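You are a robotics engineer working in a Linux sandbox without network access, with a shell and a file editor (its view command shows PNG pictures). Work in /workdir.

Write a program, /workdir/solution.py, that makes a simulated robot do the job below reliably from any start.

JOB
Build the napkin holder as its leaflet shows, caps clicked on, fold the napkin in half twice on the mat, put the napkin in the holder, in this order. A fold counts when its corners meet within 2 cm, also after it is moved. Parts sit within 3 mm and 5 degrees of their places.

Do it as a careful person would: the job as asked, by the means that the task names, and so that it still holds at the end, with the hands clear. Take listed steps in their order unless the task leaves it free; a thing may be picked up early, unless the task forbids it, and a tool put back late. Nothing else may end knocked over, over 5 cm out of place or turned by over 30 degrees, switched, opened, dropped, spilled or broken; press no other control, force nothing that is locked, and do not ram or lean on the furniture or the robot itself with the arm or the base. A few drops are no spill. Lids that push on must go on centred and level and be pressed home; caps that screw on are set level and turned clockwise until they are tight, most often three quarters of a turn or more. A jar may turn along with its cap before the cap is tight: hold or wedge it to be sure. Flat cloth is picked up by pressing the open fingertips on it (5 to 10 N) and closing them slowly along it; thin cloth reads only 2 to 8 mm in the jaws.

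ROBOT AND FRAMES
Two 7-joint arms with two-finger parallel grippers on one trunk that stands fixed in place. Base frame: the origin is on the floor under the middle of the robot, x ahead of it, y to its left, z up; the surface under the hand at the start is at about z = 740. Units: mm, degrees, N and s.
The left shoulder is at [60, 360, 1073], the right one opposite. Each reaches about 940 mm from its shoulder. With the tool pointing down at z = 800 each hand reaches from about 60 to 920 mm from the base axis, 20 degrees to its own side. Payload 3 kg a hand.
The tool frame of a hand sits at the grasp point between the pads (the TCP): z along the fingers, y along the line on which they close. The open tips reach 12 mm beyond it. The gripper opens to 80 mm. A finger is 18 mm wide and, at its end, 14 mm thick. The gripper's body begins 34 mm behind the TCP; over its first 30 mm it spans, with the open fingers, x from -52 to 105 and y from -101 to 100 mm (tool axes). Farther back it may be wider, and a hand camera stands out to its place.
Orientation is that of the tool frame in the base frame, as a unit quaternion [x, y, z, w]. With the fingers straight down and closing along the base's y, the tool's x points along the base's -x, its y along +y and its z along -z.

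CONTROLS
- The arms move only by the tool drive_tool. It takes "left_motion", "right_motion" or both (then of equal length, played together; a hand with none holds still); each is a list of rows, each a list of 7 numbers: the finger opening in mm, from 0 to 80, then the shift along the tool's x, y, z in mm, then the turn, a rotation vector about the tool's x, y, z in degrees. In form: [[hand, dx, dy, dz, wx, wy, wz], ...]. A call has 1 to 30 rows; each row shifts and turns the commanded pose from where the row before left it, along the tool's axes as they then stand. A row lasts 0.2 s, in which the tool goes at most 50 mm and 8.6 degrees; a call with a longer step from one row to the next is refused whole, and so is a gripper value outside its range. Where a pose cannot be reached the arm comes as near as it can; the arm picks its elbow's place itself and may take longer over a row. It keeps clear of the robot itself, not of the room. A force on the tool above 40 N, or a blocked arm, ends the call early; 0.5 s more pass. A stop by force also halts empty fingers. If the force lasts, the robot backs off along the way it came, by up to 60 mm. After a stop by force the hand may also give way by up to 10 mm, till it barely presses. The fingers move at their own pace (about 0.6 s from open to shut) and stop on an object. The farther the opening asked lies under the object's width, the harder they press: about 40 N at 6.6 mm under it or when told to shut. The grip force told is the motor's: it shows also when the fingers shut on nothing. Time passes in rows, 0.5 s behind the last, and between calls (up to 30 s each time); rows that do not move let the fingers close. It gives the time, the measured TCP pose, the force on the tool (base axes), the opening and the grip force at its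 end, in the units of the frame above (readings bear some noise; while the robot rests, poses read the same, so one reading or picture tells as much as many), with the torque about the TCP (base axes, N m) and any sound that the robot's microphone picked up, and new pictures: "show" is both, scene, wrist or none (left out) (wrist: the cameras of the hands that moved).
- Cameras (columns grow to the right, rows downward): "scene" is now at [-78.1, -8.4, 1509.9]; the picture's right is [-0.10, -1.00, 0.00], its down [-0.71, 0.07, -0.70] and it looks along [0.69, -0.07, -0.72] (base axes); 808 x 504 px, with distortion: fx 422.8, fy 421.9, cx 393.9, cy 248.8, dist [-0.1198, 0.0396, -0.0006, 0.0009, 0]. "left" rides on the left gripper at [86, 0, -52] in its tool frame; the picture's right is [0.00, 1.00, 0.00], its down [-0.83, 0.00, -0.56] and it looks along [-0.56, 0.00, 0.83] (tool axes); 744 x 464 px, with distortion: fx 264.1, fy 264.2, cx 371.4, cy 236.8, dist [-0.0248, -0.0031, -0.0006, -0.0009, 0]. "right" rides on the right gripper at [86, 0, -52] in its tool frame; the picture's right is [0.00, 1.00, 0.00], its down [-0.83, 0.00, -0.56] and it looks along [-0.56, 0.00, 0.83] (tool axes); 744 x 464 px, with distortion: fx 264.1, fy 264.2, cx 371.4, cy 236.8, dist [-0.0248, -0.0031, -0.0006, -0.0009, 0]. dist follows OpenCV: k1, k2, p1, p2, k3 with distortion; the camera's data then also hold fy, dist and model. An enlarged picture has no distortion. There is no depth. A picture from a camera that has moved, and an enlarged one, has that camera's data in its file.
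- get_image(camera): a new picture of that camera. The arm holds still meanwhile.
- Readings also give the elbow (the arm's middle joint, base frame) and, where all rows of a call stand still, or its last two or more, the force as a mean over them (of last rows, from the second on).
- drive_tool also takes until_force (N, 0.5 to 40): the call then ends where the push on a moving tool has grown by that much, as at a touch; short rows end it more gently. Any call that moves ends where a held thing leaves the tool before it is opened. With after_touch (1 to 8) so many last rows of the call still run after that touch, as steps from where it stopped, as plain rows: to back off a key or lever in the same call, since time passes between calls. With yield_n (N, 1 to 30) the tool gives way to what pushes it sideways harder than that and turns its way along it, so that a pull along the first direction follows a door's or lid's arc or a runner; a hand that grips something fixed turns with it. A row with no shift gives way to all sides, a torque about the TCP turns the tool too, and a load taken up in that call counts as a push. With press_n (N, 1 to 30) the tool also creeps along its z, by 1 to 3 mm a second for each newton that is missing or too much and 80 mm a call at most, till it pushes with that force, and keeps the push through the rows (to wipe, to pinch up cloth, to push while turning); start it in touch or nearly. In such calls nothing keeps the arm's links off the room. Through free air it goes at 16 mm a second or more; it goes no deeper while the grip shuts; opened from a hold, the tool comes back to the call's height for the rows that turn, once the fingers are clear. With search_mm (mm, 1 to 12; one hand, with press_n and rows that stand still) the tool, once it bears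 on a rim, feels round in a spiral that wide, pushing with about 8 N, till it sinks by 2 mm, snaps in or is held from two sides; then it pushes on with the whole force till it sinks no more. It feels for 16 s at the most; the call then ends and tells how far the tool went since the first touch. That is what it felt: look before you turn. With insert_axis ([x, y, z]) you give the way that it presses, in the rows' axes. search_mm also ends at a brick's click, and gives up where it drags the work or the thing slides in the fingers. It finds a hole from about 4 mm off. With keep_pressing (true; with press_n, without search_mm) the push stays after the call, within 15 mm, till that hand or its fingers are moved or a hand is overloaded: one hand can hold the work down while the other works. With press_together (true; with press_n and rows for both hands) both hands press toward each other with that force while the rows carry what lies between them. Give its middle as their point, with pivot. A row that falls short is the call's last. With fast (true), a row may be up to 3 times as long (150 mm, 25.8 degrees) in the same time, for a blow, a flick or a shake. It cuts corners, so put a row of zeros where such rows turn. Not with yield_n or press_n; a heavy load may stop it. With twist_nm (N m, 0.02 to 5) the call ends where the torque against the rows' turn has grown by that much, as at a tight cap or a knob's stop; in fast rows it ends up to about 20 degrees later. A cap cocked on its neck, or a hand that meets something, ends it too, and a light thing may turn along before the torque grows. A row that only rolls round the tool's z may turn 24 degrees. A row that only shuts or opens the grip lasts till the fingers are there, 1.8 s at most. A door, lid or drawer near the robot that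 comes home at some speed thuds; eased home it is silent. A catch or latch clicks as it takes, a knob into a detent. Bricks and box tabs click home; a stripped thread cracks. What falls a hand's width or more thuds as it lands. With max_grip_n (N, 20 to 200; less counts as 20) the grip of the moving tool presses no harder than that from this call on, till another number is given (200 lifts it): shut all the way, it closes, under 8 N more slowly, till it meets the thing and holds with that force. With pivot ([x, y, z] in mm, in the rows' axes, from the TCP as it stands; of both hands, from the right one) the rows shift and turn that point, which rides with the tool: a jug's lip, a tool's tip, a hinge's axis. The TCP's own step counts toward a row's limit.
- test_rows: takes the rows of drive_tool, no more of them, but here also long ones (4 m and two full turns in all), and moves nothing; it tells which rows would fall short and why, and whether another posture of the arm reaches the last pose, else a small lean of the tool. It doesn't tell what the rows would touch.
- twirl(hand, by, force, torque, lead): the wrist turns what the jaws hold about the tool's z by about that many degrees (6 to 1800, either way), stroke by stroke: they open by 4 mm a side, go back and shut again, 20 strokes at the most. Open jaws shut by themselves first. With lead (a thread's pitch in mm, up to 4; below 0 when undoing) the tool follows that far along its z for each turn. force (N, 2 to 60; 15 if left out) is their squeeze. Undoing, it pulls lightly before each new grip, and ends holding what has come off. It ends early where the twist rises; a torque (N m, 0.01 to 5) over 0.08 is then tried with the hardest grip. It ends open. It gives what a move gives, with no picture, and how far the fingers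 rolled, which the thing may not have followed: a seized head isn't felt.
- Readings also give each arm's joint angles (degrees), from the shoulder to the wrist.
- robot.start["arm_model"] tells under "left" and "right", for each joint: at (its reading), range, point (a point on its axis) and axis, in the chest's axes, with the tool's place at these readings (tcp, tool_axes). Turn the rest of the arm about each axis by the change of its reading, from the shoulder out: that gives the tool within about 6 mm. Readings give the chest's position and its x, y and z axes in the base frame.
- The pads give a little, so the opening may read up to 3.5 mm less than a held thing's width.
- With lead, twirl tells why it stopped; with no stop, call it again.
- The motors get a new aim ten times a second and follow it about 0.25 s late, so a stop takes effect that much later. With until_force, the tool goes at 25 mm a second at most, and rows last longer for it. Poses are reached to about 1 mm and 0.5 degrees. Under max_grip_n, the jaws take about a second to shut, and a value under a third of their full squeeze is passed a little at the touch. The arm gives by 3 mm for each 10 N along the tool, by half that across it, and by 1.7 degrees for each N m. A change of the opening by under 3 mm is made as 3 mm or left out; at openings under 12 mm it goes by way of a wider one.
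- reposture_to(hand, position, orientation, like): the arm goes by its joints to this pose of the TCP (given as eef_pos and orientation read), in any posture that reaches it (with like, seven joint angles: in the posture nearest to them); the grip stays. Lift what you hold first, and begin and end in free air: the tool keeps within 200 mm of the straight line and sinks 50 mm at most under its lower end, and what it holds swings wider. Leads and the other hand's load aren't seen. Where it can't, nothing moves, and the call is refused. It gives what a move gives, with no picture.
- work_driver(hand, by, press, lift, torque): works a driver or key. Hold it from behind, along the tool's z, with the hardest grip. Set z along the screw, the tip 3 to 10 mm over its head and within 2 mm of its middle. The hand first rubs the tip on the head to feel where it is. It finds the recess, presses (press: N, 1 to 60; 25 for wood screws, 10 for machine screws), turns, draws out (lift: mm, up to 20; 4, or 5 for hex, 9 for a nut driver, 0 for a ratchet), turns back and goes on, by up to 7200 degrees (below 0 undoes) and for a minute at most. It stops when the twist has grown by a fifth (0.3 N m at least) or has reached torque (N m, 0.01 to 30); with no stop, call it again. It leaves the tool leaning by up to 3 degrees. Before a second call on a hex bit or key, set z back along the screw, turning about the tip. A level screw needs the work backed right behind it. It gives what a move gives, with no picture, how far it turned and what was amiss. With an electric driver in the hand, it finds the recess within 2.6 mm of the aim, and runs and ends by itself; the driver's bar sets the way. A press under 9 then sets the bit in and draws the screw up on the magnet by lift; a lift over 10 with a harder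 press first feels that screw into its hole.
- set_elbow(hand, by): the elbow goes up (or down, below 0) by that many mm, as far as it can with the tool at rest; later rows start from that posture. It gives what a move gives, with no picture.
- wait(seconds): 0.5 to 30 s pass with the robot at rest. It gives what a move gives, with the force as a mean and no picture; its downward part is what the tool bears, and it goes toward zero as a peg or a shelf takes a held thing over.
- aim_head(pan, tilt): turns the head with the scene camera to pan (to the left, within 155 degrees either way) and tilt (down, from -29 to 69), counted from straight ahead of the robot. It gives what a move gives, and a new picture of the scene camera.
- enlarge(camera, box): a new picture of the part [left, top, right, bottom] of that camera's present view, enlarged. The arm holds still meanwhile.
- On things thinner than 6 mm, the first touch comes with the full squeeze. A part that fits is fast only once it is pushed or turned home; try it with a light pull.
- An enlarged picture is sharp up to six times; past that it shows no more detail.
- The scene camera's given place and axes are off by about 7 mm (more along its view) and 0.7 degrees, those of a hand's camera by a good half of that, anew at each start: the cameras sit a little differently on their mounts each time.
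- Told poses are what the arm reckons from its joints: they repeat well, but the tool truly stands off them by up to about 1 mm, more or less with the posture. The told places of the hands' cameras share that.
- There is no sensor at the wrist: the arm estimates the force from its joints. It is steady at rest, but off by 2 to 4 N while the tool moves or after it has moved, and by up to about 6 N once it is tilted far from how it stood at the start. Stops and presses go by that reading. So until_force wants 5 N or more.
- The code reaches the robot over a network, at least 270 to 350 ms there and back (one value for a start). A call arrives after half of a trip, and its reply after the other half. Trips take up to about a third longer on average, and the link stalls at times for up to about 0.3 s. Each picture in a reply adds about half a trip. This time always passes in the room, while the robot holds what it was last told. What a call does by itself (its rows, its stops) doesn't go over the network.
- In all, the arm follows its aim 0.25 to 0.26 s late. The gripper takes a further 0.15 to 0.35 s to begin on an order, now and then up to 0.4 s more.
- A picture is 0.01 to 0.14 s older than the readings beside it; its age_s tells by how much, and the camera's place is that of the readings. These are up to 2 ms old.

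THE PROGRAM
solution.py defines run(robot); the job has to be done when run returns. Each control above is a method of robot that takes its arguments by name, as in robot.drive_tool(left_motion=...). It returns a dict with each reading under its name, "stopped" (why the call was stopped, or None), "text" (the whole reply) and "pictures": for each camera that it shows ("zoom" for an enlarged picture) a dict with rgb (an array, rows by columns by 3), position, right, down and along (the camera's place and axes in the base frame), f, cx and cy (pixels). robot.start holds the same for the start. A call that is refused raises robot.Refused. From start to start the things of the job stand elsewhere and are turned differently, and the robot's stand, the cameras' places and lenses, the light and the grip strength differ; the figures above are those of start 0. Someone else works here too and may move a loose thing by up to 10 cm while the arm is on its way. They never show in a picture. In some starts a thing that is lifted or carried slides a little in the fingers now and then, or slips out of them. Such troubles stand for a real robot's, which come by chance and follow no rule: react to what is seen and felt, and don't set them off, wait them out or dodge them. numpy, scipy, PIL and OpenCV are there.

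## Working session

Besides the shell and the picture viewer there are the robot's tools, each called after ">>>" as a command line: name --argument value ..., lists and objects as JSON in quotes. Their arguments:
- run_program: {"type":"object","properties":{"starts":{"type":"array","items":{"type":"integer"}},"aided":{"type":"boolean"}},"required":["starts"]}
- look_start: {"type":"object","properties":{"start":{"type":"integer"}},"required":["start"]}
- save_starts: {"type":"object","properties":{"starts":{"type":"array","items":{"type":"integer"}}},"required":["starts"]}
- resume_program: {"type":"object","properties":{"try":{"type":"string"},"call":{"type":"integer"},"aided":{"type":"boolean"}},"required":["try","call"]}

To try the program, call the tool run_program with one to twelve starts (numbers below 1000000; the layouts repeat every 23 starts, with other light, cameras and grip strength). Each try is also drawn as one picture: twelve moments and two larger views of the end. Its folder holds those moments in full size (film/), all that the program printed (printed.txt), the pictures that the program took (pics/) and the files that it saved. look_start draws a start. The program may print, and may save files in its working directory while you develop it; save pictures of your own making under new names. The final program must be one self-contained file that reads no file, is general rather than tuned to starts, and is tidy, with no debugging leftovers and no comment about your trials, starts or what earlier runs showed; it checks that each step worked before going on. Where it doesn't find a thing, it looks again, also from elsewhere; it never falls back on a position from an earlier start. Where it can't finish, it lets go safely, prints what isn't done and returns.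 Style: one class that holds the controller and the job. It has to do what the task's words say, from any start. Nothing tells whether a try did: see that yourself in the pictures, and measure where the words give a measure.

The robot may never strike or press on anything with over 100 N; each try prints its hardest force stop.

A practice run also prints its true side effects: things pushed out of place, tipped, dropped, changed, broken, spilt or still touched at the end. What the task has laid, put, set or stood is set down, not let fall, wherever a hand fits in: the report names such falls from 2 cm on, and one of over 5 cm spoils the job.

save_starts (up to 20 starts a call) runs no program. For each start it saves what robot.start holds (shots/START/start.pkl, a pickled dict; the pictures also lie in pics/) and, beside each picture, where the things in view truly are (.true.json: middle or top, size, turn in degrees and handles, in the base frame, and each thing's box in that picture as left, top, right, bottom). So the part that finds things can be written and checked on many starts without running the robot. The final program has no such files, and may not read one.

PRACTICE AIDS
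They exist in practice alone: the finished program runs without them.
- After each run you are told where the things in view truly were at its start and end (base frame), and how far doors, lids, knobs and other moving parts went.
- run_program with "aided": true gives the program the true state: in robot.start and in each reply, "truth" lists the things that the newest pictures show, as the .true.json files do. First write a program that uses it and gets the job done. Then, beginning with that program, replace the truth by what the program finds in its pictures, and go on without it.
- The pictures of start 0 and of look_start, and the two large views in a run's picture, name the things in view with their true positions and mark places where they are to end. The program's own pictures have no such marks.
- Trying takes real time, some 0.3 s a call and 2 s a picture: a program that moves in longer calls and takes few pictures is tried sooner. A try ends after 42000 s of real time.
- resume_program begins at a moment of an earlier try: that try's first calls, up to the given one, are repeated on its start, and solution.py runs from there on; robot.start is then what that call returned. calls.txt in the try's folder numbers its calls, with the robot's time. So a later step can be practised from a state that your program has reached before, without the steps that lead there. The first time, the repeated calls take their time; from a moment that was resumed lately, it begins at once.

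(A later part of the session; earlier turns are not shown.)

```bash
cd /workdir && cat src/32_build.py
```

```text
    # ------------------------------------------------------------ building the holder

    def plan_panel(self, panels, sides):
        """The hand, panel, grasp, side and seat that leave the most room, or None."""
        options = [(np.inf,)]
        for panel in panels:
            obstacles = self.obstacles(but=panel, above=panel[2, 3])
            for hand, lean in itertools.product(HANDS, (0, 12, -12)):
                grasp = tool((-19, 0, 32), 0, lean)

                def cost(pose):
                    effort = strain(hand, pose @ grasp)
                    return effort + crowding(pose @ grasp, 16, obstacles) / 10 if effort < np.inf else effort
                source = min((panel @ end for end in ENDS), key=cost)
                side, seat = min(((side, slot_frame(side) @ end) for side in sides for end in ENDS),
                                 key=lambda pair: cost(self.holder @ pair[1]))
                total = cost(source) + cost(self.holder @ seat) + abs(lean) / 2
                options.append((total, hand, source, grasp, side, seat))
        total, *best = min(options, key=lambda option: option[0])
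        return best if total < np.inf else None

    def slot_in(self, hand, seat):
        """Rolls the panel so that one bottom edge leads, slides that edge into both slots, rights the panel and
        lowers it. The loose holder gives way to the panel and so lines up with it."""
        inward = np.sign(apply(inverse(self.holder @ seat), shoulder(hand))[1])
        edge = frame((0, inward * PANEL_THICK / 2, 0))

        def entering(along, aside, depth, roll):
            lead = frame((along, inward * aside, POST_TOP - FLOOR - depth), turn((-inward * roll, 0, 0)))
            return seat @ lead @ inverse(edge)

        def locate_held(view, pose):
            pose, support = track(dict(view, covered=view['body']), panel_outline(whole=True), pose, (1.2, 0.8, 1, 0.4), tilt=0.4)
            if support < 0.55:
                raise Misfit('the panel has shifted in the fingers')
            return pose

        above = entering(0, 0.8, -9, 15)
        holder = self.line_up(hand, panel_box, above, locate_held)
        grasp = inverse(self.held[hand])
        self.settle(hand, holder @ above @ grasp, 0.7)
        stages = [(0, 0.8, -2, 15), (0, 0.8, 2.2, 15), (3, 0.8, 2.6, 15), (3, 0.8, 2.6, 15), (-3, 0.8, 3, 15), (-3, 0.8, 3, 15),
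                  (-1.5, 3, 3.6, 15), (-1.5, 5, 4.2, 15), (-1.5, 5, 4.5, 10), (-1.5, 4.5, 7, 4), (-1.5, 4.5, 12, 0)]
        self.move({hand: [holder @ entering(*stage) @ grasp for stage in stages]}, step=1.5, tolerance=10)
        home = (holder @ seat @ grasp)[2, 3]
        self.drive({hand: [raised(self.pose(hand), home - 1.5)]}, step=4, until_force=10)
        if self.pose(hand)[2, 3] > home + 2:
            raise Misfit("the panel doesn't go into its slots")

    def regrip_panel(self, hand, grasp):
        """Stands the held panel on the holder's floor, which levels it, and takes it anew."""
        self.held[hand] = inverse(grasp)
        panel = self.set_down(hand)
        self.loosen(hand, 14)
        self.move({hand: [panel @ grasp]}, step=3)
        view = self.look(hand)
        panel, support = track(dict(view, covered=view['body']), panel_outline(whole=True), panel, (10, 2, 0.5, 1))
        panel = levelled(panel, TABLE + FLOOR)
        if support > 0.55:
            self.move({hand: [panel @ grasp]}, step=3, tolerance=1.5)
        self.take(hand, panel, (3, 8))
        self.rise([hand], 850)

    def plan_stray_panel(self, panel, others=()):
        """The cost, and the hand, panel pose, grasp and opening with which to take a panel however it lies, clear of
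        these other boxes too: by its faces if it stands on edge, by its long edges near one end if it lies flat,
        and from straight above if it leans too far for either."""
        lowest = apply(panel_box(panel)[0], PANEL_CORNERS)[:, 2].min()
        obstacles, options = np.vstack([self.obstacles(but=panel, above=lowest + 2), surface_points(others)]), []
        for hand, pose in itertools.product(HANDS, (panel @ end for end in ENDS)):
            face, roll = np.sign(pose[2, 1]), np.degrees(np.arcsin(np.clip(pose[2, 2], -1, 1)))
            grasps = [(abs(x) / 40 + z - 32, 18, tool((x, 0, z), 0)) for x in (-92, -50, -19, 20, 92) for z in (32, 39, 44)]
            for x, (effort, askew) in itertools.product((92, 80, 60, 40), ((5, 0), (25, roll))):
                across = tool((x, 0, PANEL_HIGH / 2), 180, 90 - askew, -90 * face)
                grasps.append((effort + (x > 90), 54, across @ frame((0, 0, PANEL_HIGH / 2 * abs(heading(askew)[1]) - 9.5))))
            for effort, opening, grasp in grasps:
                lean = norm(yaw_and_lean(pose @ grasp)[1])
                if lean < 50 and apply(pose @ grasp, BODY_CORNERS)[:, 2].min() > TABLE + RACK_TOP + 3:
                    options.append((effort + (lean / 20) ** 2 + strain(hand, pose @ grasp), (hand, pose, grasp, opening)))

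        def extra_cost(option):
            _, pose, grasp, opening = option
            return max(crowding(pose @ grasp, opening + more, obstacles) for more in (4, -14))
        return cheapest(options, extra_cost, enough=40)

    def take_stray_panel(self, hand, panel, grasp, opening):
        """Takes a panel as planned. Returns the hand that then holds it by its faces."""
        by_faces, goal = opening < PANEL_HIGH, panel @ grasp
        self.make_room_for(hand)
        self.grip[hand] = float(opening)
        self.travel({hand: goal @ frame((0, 0, -70))})
        self.reach_in(hand, goal @ frame((0, 0, 0 if by_faces else -6)))
        if by_faces:
            self.take(hand, panel, (3, 8))
            self.rise([hand], TRAVEL)
            return hand
        self.drive({hand: [goal @ frame((0, 0, 4))]}, step=2, until_force=7)
        underside = frame(apply(self.pose(hand), (0, 0, 12)) - grasp[0, 3] * panel[:3, 0], goal[:3, :3] @ DOWN)
        self.take(hand, underside, (3, 42))
        self.rise([hand], TRAVEL)
        if abs(grasp[2, 1]) < 0.99 or self.width(hand) < 35:
            raise Misfit('the fallen panel is askew in the fingers')
        return self.hand_over(hand, grasp)

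    def stand_aside(self, hand):
        """Stands the held panel on the free strip of table in front. Returns its pose."""
        obstacles, grasp = self.obstacles(), inverse(self.held[hand])
        places = [frame((TABLE_FRONT + x, self.holder[1, 3] - y, TABLE), spin(yaw))
                  for x, y, yaw in itertools.product((30, 75), range(0, 400, 60), (90, -90))]
        place = min(places, key=lambda place: strain(hand, place @ grasp)
                    + max(0, 50 - distance_to_boxes([panel_box(place)], obstacles).min()) ** 2)
        self.travel({hand: shifted(place @ grasp, (0, 0, 25))})
        self.drive({hand: [shifted(place @ grasp, (0, 0, -6))]}, step=2, until_force=8)
        self.let_go(hand)
        return place

    def free_panel(self, panel):
        """Makes room round a fallen panel: lifts out the nearest panel that hems it in, or else pushes it out."""
        points = surface_points([panel_box(panel)])
        gaps = [distance_to_boxes([panel_box(pose)], points).min() for _, pose in self.loose_panels]
        for gap, (colour, neighbour) in sorted(zip(gaps, self.loose_panels), key=lambda pair: pair[0]):
            _, option = self.plan_stray_panel(neighbour, [panel_box(panel)])
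            if gap < 30 and option is not None:
                return self.panels_aside.append((colour, self.stand_aside(self.take_stray_panel(*option))))
        self.push_panel_out(panel)

    def push_panel_out(self, panel):
        """Pushes a panel that the jaws can't get round along its length, with the shut fingertips, till an end is free."""
        middle = apply(panel, (0, 0, PANEL_HIGH / 2))
        obstacles, options = self.obstacles(above=middle[2] - 3), []
        for toward, far in itertools.product(yaw_of(panel) + vec(0, 180), (14, 20, 26, 32, 40, 55, 70)):
            gain = min(self.plan_stray_panel(shifted(panel, far * heading(toward)))[0], 60) + far / 2
            for hand, yaw in itertools.product(HANDS, (toward - 90, toward + 90)):
                way = [tool(middle + (ahead - PANEL_HALF - 14) * heading(toward), yaw) for ahead in (-12, far / 2, far)]
                options.append((gain + max(strain(hand, pose) + crowding(pose, 0, obstacles) for pose in way), hand, way))
        cost, hand, way = min(options, key=lambda option: option[0])
        if cost == np.inf:
            self.doubts.append(middle)
            raise Trouble("the hands can't get at the panel")
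        self.make_room_for(hand)
        self.grip[hand] = 0.0
        self.travel({hand: raised(way[0], HOVER)})
        self.reach_in(hand, shifted(way[0], (0, 0, 16)))
        if self.drive({hand: [shifted(way[0], (0, 0, 4))]}, step=1.5, until_force=7)['stopped']:
            self.drive({hand: [shifted(self.pose(hand), (0, 0, 2))]})
        self.drive({hand: [raised(way[-1], self.pose(hand)[2, 3])]}, step=4, until_force=12)
        self.drive({hand: [shifted(self.pose(hand), 4 * unit(way[0][:3, 3] - middle))]})
        self.rise([hand], 850)

    def hand_over(self, giver, given):
        """Passes a panel that a hand holds by its long edges, with this grasp, to the other hand, which takes it
        by its faces. Returns that hand."""
        taker, = set(HANDS) - {giver}
        grasp = tool((given[0, 3] - 100, 0, 32), 0)
        back = frame((0, 0, -170))
        stances = [frame((600, 0, 930), spin(yaw) @ turn((45 * np.sign(given[1, 3]), 0, 0))) for yaw in range(0, 360, 20)]
        panel = min((pose for pose in stances if SIDE[giver] * (pose @ given)[1, 2] < -0.6),
                    key=lambda pose: sum(strain(giver, pose @ given @ way) + strain(taker, pose @ grasp @ way) for way in (np.eye(4), back)))
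        self.grip[taker] = 36.0
        self.travel({giver: panel @ given}, step=25)
        self.travel({taker: panel @ grasp @ back})
        self.move({taker: [panel @ grasp @ frame((0, 0, -40))]}, step=20)
        self.move({taker: [panel @ grasp]}, step=8, until_force=12)
        self.take(taker, panel, (3, 8))
        self.set_grip([giver], 60)
        del self.held[giver]
        self.move({giver: [self.pose(giver) @ back]}, step=15)
        self.park(giver)
        self.travel({taker: tool(self.pose(taker)[:3, 3], yaw_and_lean(self.pose(taker))[0])})
        self.swing_elbow(taker, 15)
        return taker

    def stand_up(self, panel):
        """Takes a panel that has fallen or is in a tight spot, and stands it on the holder's floor. Returns its pose."""
        _, option = self.plan_stray_panel(panel)
        if option is None:
            self.bumps = []
            self.free_panel(panel)
            raise Trouble('a panel was in a tight spot')
        hand = self.take_stray_panel(*option)
        panel = self.set_down(hand)
        self.let_go(hand)
        return panel

    def choose_panel(self, colour, sides):
        """The plan for the next panel of this colour. One that has fallen goes first."""
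        panels = self.standing_panels(colour, len(sides))
        choice = self.plan_panel(panels, sides)
        stray = self.find_stray(colour) if len(panels) < len(sides) else None
        if panels and choice is None and stray is None:
            rough = min(panels, key=lambda panel: self.plan_stray_panel(panel)[0])
            self.loose_panels = [(name, pose) for name, pose in self.loose_panels if pose is not rough]
            measured = self.measure_panel(colour, rough)
            stray = rough if measured is None else measured
        if stray is not None:
            ground = self.ground(stray[:3, 3])[2]
            standing = [levelled(stray, ground)] if stray[2, 2] > 0.996 and abs(stray[2, 3] - ground) < 5 else []
            choice = self.plan_panel(standing, sides) or self.plan_panel([self.stand_up(stray)], sides)
        if choice is None:
            self.doubts.clear()
            raise Trouble(f'no {colour} panel is found within reach')
        return choice

    def fit_panel(self, colour, sides):
        def locate(hand, pose):
            view = self.look(hand)
            found, support = track(view, panel_outline(), pose, (6, 4, 0.5, 1.5))
            if support < 0.8 or panel_colour(view, found) != colour:
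                self.doubts.append(pose[:3, 3])
                raise Trouble(f"the {colour} panel isn't where it was")
            return levelled(found, pose[2, 3])

        self.measure_holder('right')
        hand, source, grasp, side, seat = self.choose_panel(colour, sides)
        self.panels_aside = [(name, pose) for name, pose in self.panels_aside if misfit(pose, source)[0] > 1]
        self.pick(hand, source, locate, grasp, 18, (3, 8))
        for attempt in itertools.count():
            try:
                self.slot_in(hand, seat)
                break
            except Misfit:
                if attempt == 3:
                    raise
                self.regrip_panel(hand, grasp)
        self.let_go(hand)
        self.seated.add(side)
        self.loose_panels, self.doubts = [], []

    def plan_cap(self):
        """The hand, cap, grasp, corner and seat to go on with. Caps that are hard to get at go first, and so do the
        near posts. The seat is None if the cap has to go by way of the holder's floor, for another hand or grasp."""
        styles = list(itertools.product(HANDS, (0, 12, -12, 18, -18, 24, -24), (0, 3)))

        def ways_at(place, obstacles):
            ways, obstacles = {}, obstacles[norm(obstacles - place) < 260]
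            for hand, lean, higher in styles:
                grasp = tool((0, 0, 14.3 + abs(lean) / 9 + higher), 0, lean)
                poses = (frame(place, spin(yaw)) for yaw in range(-180, 180, 10))
                efforts = [(strain(hand, pose @ grasp) + abs(twist(hand, pose @ grasp) - 45) / 200, pose) for pose in poses]
                cost, pose = cheapest(efforts, lambda pose: crowding(pose @ grasp, 34, obstacles), enough=36)
                if pose is not None:
                    ways[hand, lean, higher] = (cost + abs(lean) / 8 + higher / 2, pose, grasp)
            return ways

        picks = [ways_at(cap[:3, 3], self.obstacles(but=cap, above=cap[2, 3])) for cap in self.loose_caps]
        if not all(picks):
            self.stray_cap = self.loose_caps[picks.index({})]
            raise Trouble('a cap is in a tight spot')
        options = []
        for corner in set(range(4)) - self.capped:
            post = (self.holder @ cap_frame(corner))[:3, 3]
            for placing, (effort, seat, _) in ways_at(post, self.obstacles(above=TABLE + PEG_TOP)).items():
                for ways in picks:
                    hardness = min(20, *(way[0] for way in ways.values()))
                    options += [(cost + effort + 80 * (taking != placing) + 0.03 * post[0] - 1.5 * hardness,
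                                 taking[0], source, grasp, corner, inverse(self.holder) @ seat if taking == placing else None)
                                for taking, (cost, source, grasp) in ways.items()]
        if not options:
            raise Trouble('no cap can be brought to a post')
        return min(options, key=lambda option: option[0])[1:]

    def under_cap(self, cap):
        """The frame on the ground under a cap, with x toward its dome if it lies on its side."""
        return frame(self.ground(cap_middle(cap)), spin(bearing(cap[:3, 2])))

    def nearest_cap(self, view, place):
        """The pose of the cap that a close view shows about this place, standing or lying."""
        caps = self.caps_in(view, place[:2], 30, dips=range(0, 90, 10))
        if not caps:
            self.doubts.append(place)
            raise Trouble("the cap isn't where it was")
        return min(caps, key=lambda cap: norm(cap_middle(cap) - place))

    def locate_cap(self, hand, pose):
        """The cap's pose by a close look, which also tells whether it has fallen over."""
        view = self.look(hand)
        if hidden(self.built_boxes()[1:], view['camera'][:3, 3], surface_points([cap_box(pose)])).mean() > 0.2:
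            view = self.view_from_above(hand, cap_middle(pose))
        if pose[2, 2] < 0.5:
            posture = inverse(self.under_cap(pose)) @ pose
            place, support = track(view, posed_outline(cap_outline, posture), self.under_cap(pose), (4, 4, 0.3, 5))
            if support > 0.75:
                return place @ posture
        cap = self.nearest_cap(view, cap_middle(pose))
        if cap[:3, 2] @ pose[:3, 2] < 0.9:
            self.stray_cap = cap if cap[2, 2] < 0.5 else None
            raise Trouble("the cap isn't turned as it seemed to be")
        return cap if cap[2, 2] < 0.5 else frame(cap[:3, 3], pose[:3, :3])

    def plan_stray_cap(self, cap):
        """The cost, hand and tool pose for taking a stray cap, and the tool's yaw and lean for setting it down.
        A lying cap tips onto its rim if the fingers take it leaning toward its open end and set it down leaning the
        other way; they can lean farther where that lifts the camera. Without room for that, any grasp will do."""
        place = self.under_cap(cap)
        obstacles = self.obstacles(above=place[2, 3])
        grasps = [(60 + abs(wrap(yaw, 90)) / 5 + abs(lean) / 10 + abs(aside), tool((0, 0, CAP_RADIUS), yaw, lean, yaw), aside, 8, yaw, 0)
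                  for yaw, lean, aside in itertools.product(range(0, 360, 15), range(-30, 31, 15), (0, 5, -5))]
        if cap[2, 2] < 0.5:
            grasps += [(((90 - lean - back) / 12) ** 2, tool((-4.5, 0, CAP_RADIUS), yaw, lean, 180), 0, 3.5 + abs(lean) / 8, yaw, back)
                       for yaw, most, back in ((0, 44, 28), (180, 28, 44)) for lean in range(most, -30, -8)]
        options = []
        for hand, (effort, grasp, aside, short, yaw, back) in itertools.product(HANDS, grasps):
            pose = place @ grasp @ frame((aside, 0, -short))
            options.append((effort + strain(hand, pose), (hand, pose, yaw, back)))
        return cheapest(options, lambda option: crowding(option[1], 34, obstacles), enough=40)

    def draw_cap_out(self, cap):
        """Draws a cap that the jaws can't get round toward open ground, with the shut fingertips pressed on it."""
        hand = min(HANDS, key=lambda hand: norm(cap[:3, 3] - shoulder(hand)))
        cap = self.nearest_cap(self.view_from_above(hand, cap_middle(cap)), cap_middle(cap))
        middle, obstacles = cap_middle(cap), self.obstacles(above=cap_middle(cap)[2])
        shifts = [30 * heading(angle) for angle in range(0, 360, 30)]
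        gains = [(min(self.plan_stray_cap(shifted(cap, shift))[0], 120) / 4, shift) for shift in shifts
                 if min(norm(obstacles - middle - shift * part).min() for part in (0.3, 0.6, 1)) > CAP_RADIUS - 1]
        options = []
        for hand, yaw, lean, x, y in itertools.product(HANDS, range(0, 360, 15), (0, 10, 20), (0, 5, -5), (0, 8, -8)):
            pose = tool(middle, yaw, lean, bearing(middle - shoulder(hand))) @ frame((x, y, -CAP_RADIUS - 12))
            effort = lean / 5 + abs(x) + abs(y) + strain(hand, pose)
            options += [(effort + gain, (hand, pose, shift)) for gain, shift in gains]

        def extra_cost(option):
            hand, pose, shift = option
            return crowding(pose, 0, obstacles) + crowding(shifted(pose, shift), 0, obstacles) + strain(hand, shifted(pose, shift)) / 10
        _, option = cheapest(options, extra_cost, enough=40)
        if option is None:
            self.doubts.append(middle)
            raise Trouble("the hands can't get at the cap")
        hand, pose, shift = option
        self.make_room_for(hand)
        self.grip[hand] = 0.0
        self.travel({hand: raised(pose, HOVER)})
        self.reach_in(hand, shifted(pose, (0, 0, 4)))
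        self.hold_still([hand], 5, press_n=5, keep_pressing=True)
        self.drive({hand: [shifted(self.pose(hand), shift)]}, step=4, press_n=5)
        self.rise([hand], 850)

    def fetch_stray_cap(self):
        """Sets a cap that has fallen over or is in a tight spot down in front of the holder."""
        cap, self.stray_cap = self.stray_cap, None
        self.loose_caps = [other for other in self.loose_caps if norm(cap_middle(other) - cap_middle(cap)) > 15]
        _, option = self.plan_stray_cap(cap)
        if option is None:
            self.bumps = []
            return self.draw_cap_out(cap)
        hand, pose, yaw, back = option
        self.pick(hand, cap, self.locate_cap, inverse(cap) @ pose, 34, (17, 25))
        place, obstacles = vec(max(self.holder[0, 3] - 215, TABLE_FRONT + 45), self.holder[1, 3], TABLE + 18), self.obstacles()
        goals = [((not back) * abs(toward - 180) / 10, tool(place, yaw + toward, back, toward)) for toward in range(0, 360, 20)]
        _, goal = min(goals, key=lambda pair: pair[0] + strain(hand, pair[1]) + crowding(pair[1], 36, obstacles))
        self.travel({hand: shifted(goal, (0, 0, 20))})
        self.drive({hand: [shifted(goal, (0, 0, -6))]}, step=1.5, until_force=7)
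        self.let_go(hand)
        cap = self.nearest_cap(self.view_from_above(hand, place), place)
        self.stray_cap = cap if cap[2, 2] < 0.5 else None

    def fit_cap(self):
        if self.stray_cap is not None:
            return self.fetch_stray_cap()
        self.measure_holder('right')
        self.see_caps()
        if not self.loose_caps:
            self.doubts.clear()
        hand, source, grasp, corner, seat = self.plan_cap()
        self.pick(hand, source, self.locate_cap, grasp, 34, (17, 24))
        self.held[hand][1, 3] = 0
        if seat is None:
            return self.free_hands()
        snaps = self.snaps
        self.set_on_peg(hand, seat)
        self.let_go(hand)
        self.capped.add(corner)
        if self.snaps > snaps:
            self.clicked.add(corner)

    def set_on_peg(self, hand, seat):
        """Lowers the held cap over the peg with a light push. If it bears on the peg's top, it feels round in a spiral."""
        def locate_held(view, pose):
            found, _ = track(dict(view, covered=view['body']), cap_outline, pose, (12, 0.8, 0.5, 0))
            seen, expected = (project(view, apply(cap, (0, 0, CAP_HIGH / 2))) for cap in (found, pose))
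            if norm(seen - expected) > 8:
                raise Misfit('the cap has shifted in the fingers')
            return pose

        above, grasp = seat @ frame((0, 0, 13)), inverse(self.held[hand])
        for _ in range(3):
            holder = self.line_up(hand, cap_box, above, locate_held)
            self.settle(hand, holder @ above @ grasp, 0.7)
            home = (holder @ seat @ grasp)[2, 3]
            for radius in (2.5, 4.5, None):
                self.drive({hand: [raised(self.pose(hand), home - 1.5)]}, step=1.5, until_force=7)
                touch = self.pose(hand)
                if touch[2, 3] < home + 3.5:
                    return
                if radius:
                    turns = np.arange(0, radius, 0.09)
                    self.drive({hand: [shifted(touch, heading(400 * t) * t - (0, 0, 1.8)) for t in turns]}, step=5)
            self.rise([hand], 850)
        raise Misfit("the cap doesn't go over its peg")

    def click_on(self):
        """Presses on the top of a cap that sits on its peg, with the shut fingertips, till it clicks."""
        corner, snaps = min(self.capped - self.clicked), self.snaps
        hand = min(HANDS, key=lambda hand: norm((self.holder @ cap_frame(corner))[:3, 3] - shoulder(hand)) + 60 * SIDE[hand])
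        self.make_room_for(hand)
        self.grip[hand] = 0.0
        for force in (27, 35, 37):
            top = apply(self.holder @ cap_frame(corner), (0, 0, CAP_HIGH))
            obstacles = self.obstacles(above=top[2])
            poses = (leaning(hand, top, yaw) @ frame((0, 0, -12)) for yaw in range(-180, 180, 30))
            touching = min(poses, key=lambda pose: norm(yaw_and_lean(pose)[1]) + strain(hand, pose) + crowding(pose, 0, obstacles))
            self.travel({hand: shifted(touching, (0, 0, 30))})
            view = self.look(hand)
            if self.track_holder(view) is None or norm(apply(self.holder @ cap_frame(corner), (0, 0, CAP_HIGH)) - top) > 5:
                self.measure_holder(hand)
                continue
            cap, support = track(view, cap_outline, self.holder @ cap_frame(corner), (2.5, 2.5, 2, 0))
            if support + stands_out_white(view, cap) < 1.1:
                self.capped.remove(corner)
                raise Trouble("the cap isn't on its peg")
            touching = shifted(touching, apply(self.holder @ cap_frame(corner), (0, 0, CAP_HIGH)) - top)
            push = unit(touching[:3, 2] + (0, 0, -1))
            self.move({hand: [shifted(touching, (0, 0, 8))]}, step=8, tolerance=1.5)
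            self.drive({hand: [touching, shifted(touching, push * (0.5 * force + 1))]}, step=1.2, until_force=force)
            self.rise([hand], 850)
            if self.snaps > snaps:
                return self.clicked.add(corner)
        raise Trouble("the cap doesn't click on")

    def build(self):
        for colour, sides in (('blue', {1, 3}), ('white', {0, 2})):
            self.persist(lambda: self.fit_panel(colour, sides - self.seated), lambda: sides <= self.seated, 12)
        self.persist(lambda: self.click_on() if self.capped - self.clicked else self.fit_cap(), lambda: len(self.clicked) == 4, 32)
```

```bash
cd /workdir && cat src/30_job.py
```

```text
# ---------------------------------------------------------------- the job

class Trouble(Exception):
    """A step didn't work."""


class Misfit(Trouble):
    """A part is still held, but doesn't sit in the fingers as it should or doesn't go in."""


class NapkinJob:
    def __init__(self, robot):
        self.robot = robot
        self.reading = dict(robot.start)
        self.grip = dict.fromkeys(HANDS, 80.0)
        self.mount = {}
        self.cast = dict.fromkeys(HANDS + ('scene',), np.zeros(2))
        self.holder = self.leaflet = self.rack = self.lost_at = self.stray_cap = self.mat = self.napkin = None
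        self.seated, self.capped, self.clicked = set(), set(), set()
        self.loose_panels, self.panels_aside, self.loose_caps, self.doubts, self.bumps = [], [], [], [], []
        self.held, self.snaps = {}, 0
        self.folds, self.tidy_folds, self.misses, self.stowed = 0, 0, 0, False
        self.crease = self.open_side = np.zeros(3)

    # ------------------------------------------------------------ moving

    def call(self, control, **arguments):
        reply = getattr(self.robot, control)(**arguments)
        self.reading.update(reply)
        self.snaps += 'snap' in str(reply.get('heard'))
        return reply

    def pose(self, hand):
        return frame(self.reading[hand + '_eef_pos'], Rotation.from_quat(self.reading[hand + '_orientation']).as_matrix())

    def width(self, hand):
        return self.reading[hand + '_width']

    def drive(self, ways, step=40.0, opening=None, **options):
        """Moves the hands in step with each other through their lists of poses, and the jaws to `opening` meanwhile."""
        points = {hand: [way_point(hand, self.pose(hand))] for hand in ways}
        count = 0
        for goals in zip(*ways.values()):
            legs = {hand: way_point(hand, goal) - points[hand][-1] for hand, goal in zip(ways, goals)}
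            rows = 1 + int(max(max(norm(leg[:3]) / step, (abs(leg[3]) + norm(leg[4:])) / 8) for leg in legs.values()))
            for hand, leg in legs.items():
                points[hand] += [points[hand][-1] + leg * k / rows for k in range(1, rows + 1)]
            count += rows
        openings = {hand: np.linspace(self.grip[hand], self.grip[hand] if opening is None else opening, count + 1)[1:] for hand in ways}
        self.grip.update({hand: float(openings[hand][-1]) for hand in ways})
        for first in range(0, count, 30):
            motions = {hand + '_motion': motion_rows(points[hand][first:first + 31], openings[hand][first:]) for hand in ways}
            reply = self.call('drive_tool', **motions, **options)
            if reply['stopped']:
                break
        return reply

    def move(self, ways, step=40.0, tolerance=4.0, **options):
        """Like drive, but the hands have to get there. Cloth that settles in the jaws doesn't stop them."""
        for _ in range(3):
            stopped = self.drive(ways, step, **options)['stopped']
            if stopped and (self.held or 'left the tool' not in stopped):
                raise Trouble(f'a move was stopped: {stopped}')
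            misfits = np.max([[misfit(self.pose(hand), goal) for goal in way] for hand, way in ways.items()], axis=0)
            ways = {hand: way[misfits[:, 0].argmin() if stopped else -1:] for hand, way in ways.items()}
            if misfits[-1].max() < tolerance:
                return
        if np.any(misfits[-1] > (tolerance + 4, tolerance + 2)):
            raise Trouble('a hand fell short of its goal')

    def travel(self, goals, **options):
        """Takes the hands up, across and down to their goals."""
        ways = {}
        for hand, goal in goals.items():
            start = self.pose(hand)
            low = TRAVEL if norm(start[:2, 3] - goal[:2, 3]) > 30 or misfit(start, goal)[1] > 10 else 0
            ways[hand] = [raised(start, max(start[2, 3], low)), raised(goal, max(goal[2, 3], low)), goal]
        self.move(ways, **options)

    def hold_still(self, hands, rows=1, **options):
        return self.call('drive_tool', **{hand + '_motion': [[self.grip[hand]] + [0] * 6] * rows for hand in hands}, **options)

    def set_grip(self, hands, opening):
        self.grip.update(dict.fromkeys(hands, float(opening)))
        self.hold_still(hands, 2)

    def rise(self, hands, z=HOVER):
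        """Draws the hands straight up, slowly at first."""
        low = [hand for hand in hands if self.pose(hand)[2, 3] < z - 5]
        if low:
            self.move({hand: [raised(self.pose(hand), z)] for hand in low}, step=15)

    def swing_elbow(self, hand, swing):
        """Gives the arm a posture with the upper arm turned outward by about this angle; the tool ends where it is."""
        angles, pose = self.reading[hand + '_joint angles'], self.pose(hand)
        if angles[1] < 0 or not -20 < angles[2] - swing < 40:
            inward = -SIDE[hand] * bearing(pose[:3, 3] - shoulder(hand))
            like = (inward - 0.7 * swing, 35, swing, angles[3], -0.6 * swing, angles[5], twist(hand, pose) - 45 + 0.4 * swing)
            with contextlib.suppress(self.robot.Refused):
                self.call('reposture_to', hand=hand, position=self.reading[hand + '_eef_pos'],
                          orientation=self.reading[hand + '_orientation'], like=[float(angle) for angle in like])

    def park(self, *hands):
        rests = {hand: tool((480, 700 * SIDE[hand], 1020), 0) for hand in hands}
        away = {hand: rest for hand, rest in rests.items() if misfit(self.pose(hand), rest)[0] > 20}
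        if away:
            self.travel(away)
        for hand in away:
            self.swing_elbow(hand, 15)

    def make_room_for(self, hand):
        self.park(*(other for other in HANDS if other != hand))

    # ------------------------------------------------------------ looking

    def look(self, camera):
        picture = self.call('get_image', camera=camera)['pictures'][camera]
        tint = tints(picture['rgb'])
        self.cast[camera] = colour_cast(tint, self.cast[camera])
        tint[..., :2] -= self.cast[camera]
        view = dict(picture, tint=tint, smooth=cv2.GaussianBlur(np.float32(picture['rgb']), (0, 0), 0.6),
                    camera=nudged(camera_pose(picture), self.mount.get(camera, np.zeros(6))),
                    covered=np.zeros(tint.shape[:2], np.float32))
        if camera == 'scene':
            return view
        view.update(tool=self.pose(camera), opening=self.width(camera))
        view = masked(view, moved_boxes(view['tool'], grown(hand_boxes(0)[6:7], 4)))
        view['body'] = view['covered']
        return masked(view, moved_boxes(view['tool'], grown(finger_boxes(view['opening']), 4)))

    def views(self, hand, point, yaw=0.0, heights=(930, 1060)):
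        """Views of a place from above, then from higher up and from either side."""
        self.make_room_for(hand)
        for aside, z in [(0, z) for z in heights] + [(130, heights[-1]), (-130, heights[-1])]:
            place = at(point, z) + spin(yaw) @ (0.3 * (865 - z), aside, 0)
            self.travel({hand: within_reach(hand, tool(place, yaw))})
            yield self.look(hand)

    def views_round(self, place, height):
        """Views of a place from three sides."""
        yaws = bearing(place - shoulder('right')) + vec(-70, 45, 160)
        return [next(self.views('right', place, yaw, heights=(height,))) for yaw in yaws]

    def view_from_above(self, hand, place):
        """A close view with the hand's camera right over this place, so that no wall hides it."""
        obstacles = self.obstacles()
        stances = (tool(at(place, 860), yaw) @ frame((-70, 0, 0)) for yaw in range(0, 360, 20))
        self.make_room_for(hand)
        self.travel({hand: min(stances, key=lambda pose: strain(hand, pose) + crowding(pose, 34, obstacles))})
        return self.look(hand)

    def overviews(self):
        """Views of the table from the head, with the hands out of the way."""
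        self.park(*HANDS)
        for pan, tilt in ((0, 47), (-22, 50), (22, 50), (0, 60)):
            self.call('aim_head', pan=pan, tilt=tilt)
            yield self.look('scene')

    def track_holder(self, view, spans=(8, 8, 2, 0.4)):
        """The holder's pose in this view if it is about where it was, else None."""
        pose, support = track(view, holder_outline(self.seated, self.capped), self.holder, spans, tilt=0.3)
        if support < 0.72:
            return None
        self.holder = levelled(pose, TABLE)
        return frame(pose[:3, 3], self.holder[:3, :3])

    def spot_holder(self, view):
        """Takes the holder's rough place from a view that shows it anywhere."""
        rough = find_holder(view)
        if rough is not None:
            before = 0 if self.holder is None else yaw_of(self.holder)
            self.holder = frame(rough[:3, 3], spin(before + wrap(yaw_of(rough) - before, 90)))
        return rough is not None

    def follow_holder(self, view):
        """Whether this view shows the holder, where it was or elsewhere. Its place is then taken from the view."""
        before = self.holder
        if self.track_holder(view, (8, 8, 2, 2)) is not None:
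            return True
        if self.spot_holder(view) and self.track_holder(view, (20, 20, 2, 4)) is not None:
            return True
        self.holder = before
        return False

    def holder_has_moved(self, view):
        """Whether this view shows the holder elsewhere. Only then is its place taken from the view."""
        before = self.holder
        if self.follow_holder(view) and np.greater(misfit(before, self.holder), (7, 3)).any():
            return True
        self.holder = before
        return False

    def measure_holder(self, hand):
        """Looks at the holder from above; the first time, this also calibrates the hand's camera."""
        self.make_room_for(hand)
        for attempt in range(5):
            if self.holder is None or attempt in (2, 4):
                if not any(self.spot_holder(view) for view in self.overviews()):
                    break
            yaw = wrap(yaw_of(self.holder), 90)
            view = next(self.views(hand, self.holder[:3, 3], yaw, heights=(930 if attempt != 1 else 1000,)))
            if hand in self.mount and self.follow_holder(view):
                return view
            if self.spot_holder(view) and hand not in self.mount:
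                mount, pose, support = calibrate(view, self.holder, holder_outline(self.seated, self.capped))
                if support > 0.75 and norm(pose[:2, 3] - view['tool'][:2, 3]) < 180:
                    self.mount[hand], self.holder = mount, levelled(pose, TABLE)
                    return dict(view, camera=nudged(view['camera'], mount))
        raise Trouble("the holder isn't found")

    def built_boxes(self):
        """The holder with what is on it so far."""
        parts = [panel_box(slot_frame(side)) for side in self.seated] + [cap_box(cap_frame(k)) for k in self.capped]
        return moved_boxes(self.holder, holder_boxes() + parts)

    def leaflet_boxes(self):
        if self.leaflet is None:
            return []
        return [box(self.leaflet @ frame((-3, 0, 0), turn((0, 27, 0))), (0, 1), (-500, 400), (0, 200))]

    def obstacles(self, but=None, above=TABLE):
        """Points on everything over this height that the hands have to keep clear of."""
        boxes = self.built_boxes() + self.leaflet_boxes() + self.bumps
        boxes += [panel_box(pose) for _, pose in self.loose_panels if pose is not but]
        boxes += [cap_box(pose) for pose in self.loose_caps if pose is not but]
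        points = surface_points(boxes)
        return points[points[:, 2] > above + 1]

    def ground(self, place):
        """The point on the table or on the holder's floor at this place."""
        return at(place, TABLE + FLOOR * (np.abs(apply(inverse(self.holder), place)[:2]).max() < BASE_HALF))

    def survey(self):
        """Finds the holder, which way its grain runs, and the leaflet that stands behind it."""
        for hand in HANDS:
            view = self.measure_holder(hand)
        if not grain_runs_along_x(view, self.holder):
            self.holder = self.holder @ frame((0, 0, 0), spin(90))
        self.see_caps()

    def see_panels(self, view):
        """Adds the panels that this view shows standing in the rack to those seen so far."""
        view = masked(view, grown(self.built_boxes(), 3) + self.leaflet_boxes())
        for colour in ('blue', 'white'):
            for rough in find_panels(view, colour, view['tool'][:2, 3], 260)[:5]:
                pose, support = track(view, panel_outline(), rough, (8, 3, 1, 2))
                places = self.doubts + [other[:3, 3] for _, other in self.loose_panels]
                new = all(norm(pose[:2, 3] - place[:2]) > 15 for place in places)
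                if new and support > 0.85 and panel_colour(view, pose) == colour and misfit(self.holder, pose)[0] < 560:
                    self.loose_panels.append((colour, levelled(pose, TABLE + RACK_FLOOR)))

    def standing_panels(self, colour, wanted):
        """Looks till it knows of so many standing panels of this colour, and for the rack too if need be."""
        self.loose_panels = list(self.panels_aside)
        for attempt in range(2):
            if self.rack is None or attempt:
                near = self.holder[:2, 3] - (0, 200)
                spotted = (find_panels(masked(view, grown(self.built_boxes(), 25)), colour, near, (250, 300))
                           for view in self.overviews())
                self.rack = next((poses[0][:3, 3] for poses in spotted if poses), at(near, TABLE))
            for view in self.views('right', self.rack, heights=(910, 1000)):
                self.see_panels(view)
                panels = [pose for name, pose in self.loose_panels if name == colour]
                in_rack = [pose[:3, 3] for _, pose in self.loose_panels[len(self.panels_aside):]]
                if len(panels) >= wanted:
                    self.rack = np.mean(in_rack or [self.rack], axis=0)
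                    return panels
        return panels

    def search(self):
        """For the place where a part last left the hands, and then for several near the holder:
        the place, and views of it from all round."""
        shifts = ((-20, -60, 0), (0, -260, 0), (-170, -100, 0), (0, 140, 0), (170, -100, 0), (-170, -330, 0))
        for place in [self.lost_at] + [self.holder[:3, 3] + shift for shift in shifts]:
            if place is not None:
                yield place, self.views_round(place, 1030)

    def stray_in(self, views, colour, place, least):
        """The pose of a panel about this place that is none of those known, if the views bear it out so well."""
        known = grown(self.built_boxes()[1:] + [panel_box(pose) for _, pose in self.loose_panels], 2)
        support, panel = find_fallen_panel([masked(view, known) for view in views], colour, place)
        new = all(misfit(middle, panel_box(panel)[0])[0] > 9 for middle, _ in known)
        return panel if new and support > least else None

    def measure_panel(self, colour, rough):
        """The pose of a panel however it lies, by close views of its rough place, or None."""
        return self.stray_in(self.views_round(rough[:3, 3], 955), colour, rough[:3, 3], 0.62)

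    def find_stray(self, colour):
        """The pose of a panel that is neither in the rack nor in its slots, or None."""
        spotted = (self.stray_in(views, colour, place, 0.45) for place, views in self.search())
        panels = (self.measure_panel(colour, rough) for rough in spotted if rough is not None)
        return next((panel for panel in panels if panel is not None), None)

    def caps_in(self, view, middle, half, dips=()):
        """The caps that stand on the table or on the holder's floor in this part of a view,
        and those that lie on their side with their dome dipping by about one of these angles."""
        view = masked(view, grown(self.built_boxes()[1:], 1))
        guesses = [(np.eye(4), 0, 0, 0)] + [(on_its_side(dip), yaw, 15, 0.05 + dip / 500) for dip in dips for yaw in range(0, 360, 30)]
        found = []
        for rough in find_caps(view, middle, half):
            fits = []
            for posture, yaw, span, handicap in guesses:
                place, support = track(view, posed_outline(cap_outline, posture), frame(self.ground(rough), spin(yaw)), (6, 6, 0.3, span))
                fits.append((support - handicap, levelled(place, self.ground(place[:3, 3])[2]) @ posture))
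            support, pose = max(fits, key=lambda pair: pair[0] + 0.12 * hole_evidence(view, pair[1]))
            if all(norm(rough[:2] - place[:2]) > 15 for place in self.doubts):
                found.append((support + stands_out_white(view, pose), pose))
        return distinct([pose for score, pose in sorted(found, key=lambda pair: -pair[0]) if score > 1.62], 15)

    def see_caps(self):
        """Lists the loose caps, and notes where the leaflet stands."""
        middle, wanted = self.holder[:3, 3] + (130, 0, 0), 4 - len(self.capped)
        self.loose_caps = []
        for view in self.views('right', middle, heights=(950, 1040)):
            leaflet = find_leaflet(view, middle)
            self.leaflet = self.leaflet if leaflet is None else leaflet
            self.loose_caps = distinct(self.loose_caps + self.caps_in(view, middle[:2] - (50, 0), (280, 400)), 15)[:wanted]
            if len(self.loose_caps) == wanted and self.leaflet is not None:
                break
        if not self.loose_caps:
            caps = (cap for place, views in self.search() for view in views for cap in self.caps_in(view, place[:2], 240, dips=(10,)))
            self.loose_caps = [frame(self.ground(cap_middle(cap))) for cap in itertools.islice(caps, 1)]

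    # ------------------------------------------------------------ handling parts

    def pick(self, hand, part, locate, grasp, opening, widths):
        """Takes the part that stands at this pose. `locate(hand, pose)` gives its pose by a close look,
        `grasp` is the tool's pose on the part, and `widths` what the jaws should then read."""
        self.make_room_for(hand)
        self.grip[hand] = float(opening)
        for _ in range(4):
            self.travel({hand: raised(part @ grasp, HOVER)})
            expected, part = part, locate(hand, part)
            if misfit(expected @ grasp, part @ grasp)[0] < 6:
                break
        else:
            raise Trouble("the part doesn't stay where it is")
        goal = part @ grasp
        if misfit(self.pose(hand), raised(goal, HOVER))[0] > 20:
            self.travel({hand: raised(goal, HOVER)})
        self.move({hand: [raised(goal, 822)]}, step=10, tolerance=1.5)
        self.reach_in(hand, goal)
        self.take(hand, part, widths)
        self.rise([hand], 850)

    def reach_in(self, hand, goal):
        """Takes the fingers gently to this pose. Where they bump into something, the next try keeps clear."""
        try:
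            self.move({hand: [goal]}, step=10, tolerance=1.5, until_force=9)
        except Trouble:
            self.bumps += moved_boxes(shifted(self.pose(hand), (0, 0, -10)), finger_boxes(self.grip[hand])[::3])
            raise

    def take(self, hand, part, widths):
        """Shuts the jaws on the part at this pose, which should read between these widths."""
        opening, held = self.grip[hand], inverse(self.pose(hand)) @ part
        self.set_grip([hand], 0)
        if not widths[0] < self.width(hand) < widths[1]:
            self.set_grip([hand], opening)
            raise Trouble('the jaws missed the part')
        self.held[hand], self.bumps = held, []

    def set_down(self, hand):
        """Lowers the held part till it bears on the middle of the holder's floor, askew to the walls. Returns its pose."""
        self.rise([hand], TRAVEL)
        grasp = inverse(self.held[hand])
        stances = [frame((0, 0, FLOOR), spin(side + skew)) @ grasp for side in range(0, 360, 90) for skew in (-33, 33)]
        stance = min(stances, key=lambda pose: strain(hand, self.holder @ pose) + misfit(self.pose(hand), self.holder @ pose)[1] / 100)
        for _ in range(3):
            goal = self.holder @ stance
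            self.travel({hand: shifted(goal, (0, 0, 100))})
            if self.track_holder(self.look(hand), (8, 8, 2, 2)) is None:
                self.measure_holder(hand)
            if misfit(goal, self.holder @ stance)[0] < 10:
                break
        self.move({hand: [shifted(goal, (0, 0, 45))]}, step=15)
        self.drive({hand: [shifted(goal, (0, 0, -8))]}, step=3, until_force=10)
        return goal @ self.held[hand]

    def line_up(self, hand, shape, above, locate_held):
        """Brings the held part to the pose `above` on the holder, by pictures that show both.
        Returns the holder's pose as the last picture shows it."""
        hover = 30
        for _ in range(10):
            self.travel({hand: shifted(self.holder @ above, (0, 0, hover)) @ inverse(self.held[hand])}, step=40 if hover else 12)
            view = self.look(hand)
            self.held[hand] = inverse(view['tool']) @ locate_held(view, view['tool'] @ self.held[hand])
            view = masked(view, grown([shape(view['tool'] @ self.held[hand])], 1))
            holder = self.track_holder(view) if hover else self.track_holder(view, (2.5, 2.5, 1, 0.2))
            if holder is None:
                self.rise([hand], TRAVEL)
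                self.measure_holder(hand)
                hover = 30
            elif hover:
                hover = 0
            else:
                return holder
        raise Misfit("the part can't be lined up with the holder")

    def settle(self, hand, goal, tolerance):
        """Corrects the tool till it stands this close to the goal, sideways."""
        for _ in range(6):
            if norm(self.pose(hand)[:2, 3] - goal[:2, 3]) < tolerance:
                break
            self.drive({hand: [goal]}, step=10)

    def loosen(self, hand, opening):
        """Takes the load off the tool, then opens the jaws."""
        for _ in range(4):
            push = self.reading[hand + '_contact_force'][2]
            if push < 5:
                break
            self.drive({hand: [shifted(self.pose(hand), (0, 0, 0.3 * push))]}, step=2)
        self.set_grip([hand], opening)
        del self.held[hand]

    def let_go(self, hand):
        self.loosen(hand, self.width(hand) + 14)
        self.rise([hand], 850)

    def free_hands(self):
        """Sets down whatever the hands still hold, and lifts them clear."""
        for hand in list(self.held):
            try:
                self.hold_still([hand], 3)
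                if self.width(hand) > 3:
                    self.set_down(hand)
                    self.let_go(hand)
            except Trouble as trouble:
                print(trouble)
            self.lost_at = at(self.pose(hand)[:3, 3], TABLE)
        self.held.clear()
        holding = list(filter(self.holds_cloth, HANDS))
        if holding:
            self.drive({hand: [raised(self.pose(hand), TABLE + 24)] for hand in holding}, step=12, until_force=10)
            self.set_grip(holding, 36)
        self.rise(HANDS, TRAVEL)

    def persist(self, step, done, tries):
        """Repeats a step till it is done."""
        for attempt in range(tries + 1):
            try:
                if done():
                    return
                if attempt < tries:
                    step()
            except (Trouble, self.robot.Refused) as trouble:
                print(trouble)
                self.free_hands()
        raise Trouble('a step failed again and again')
```

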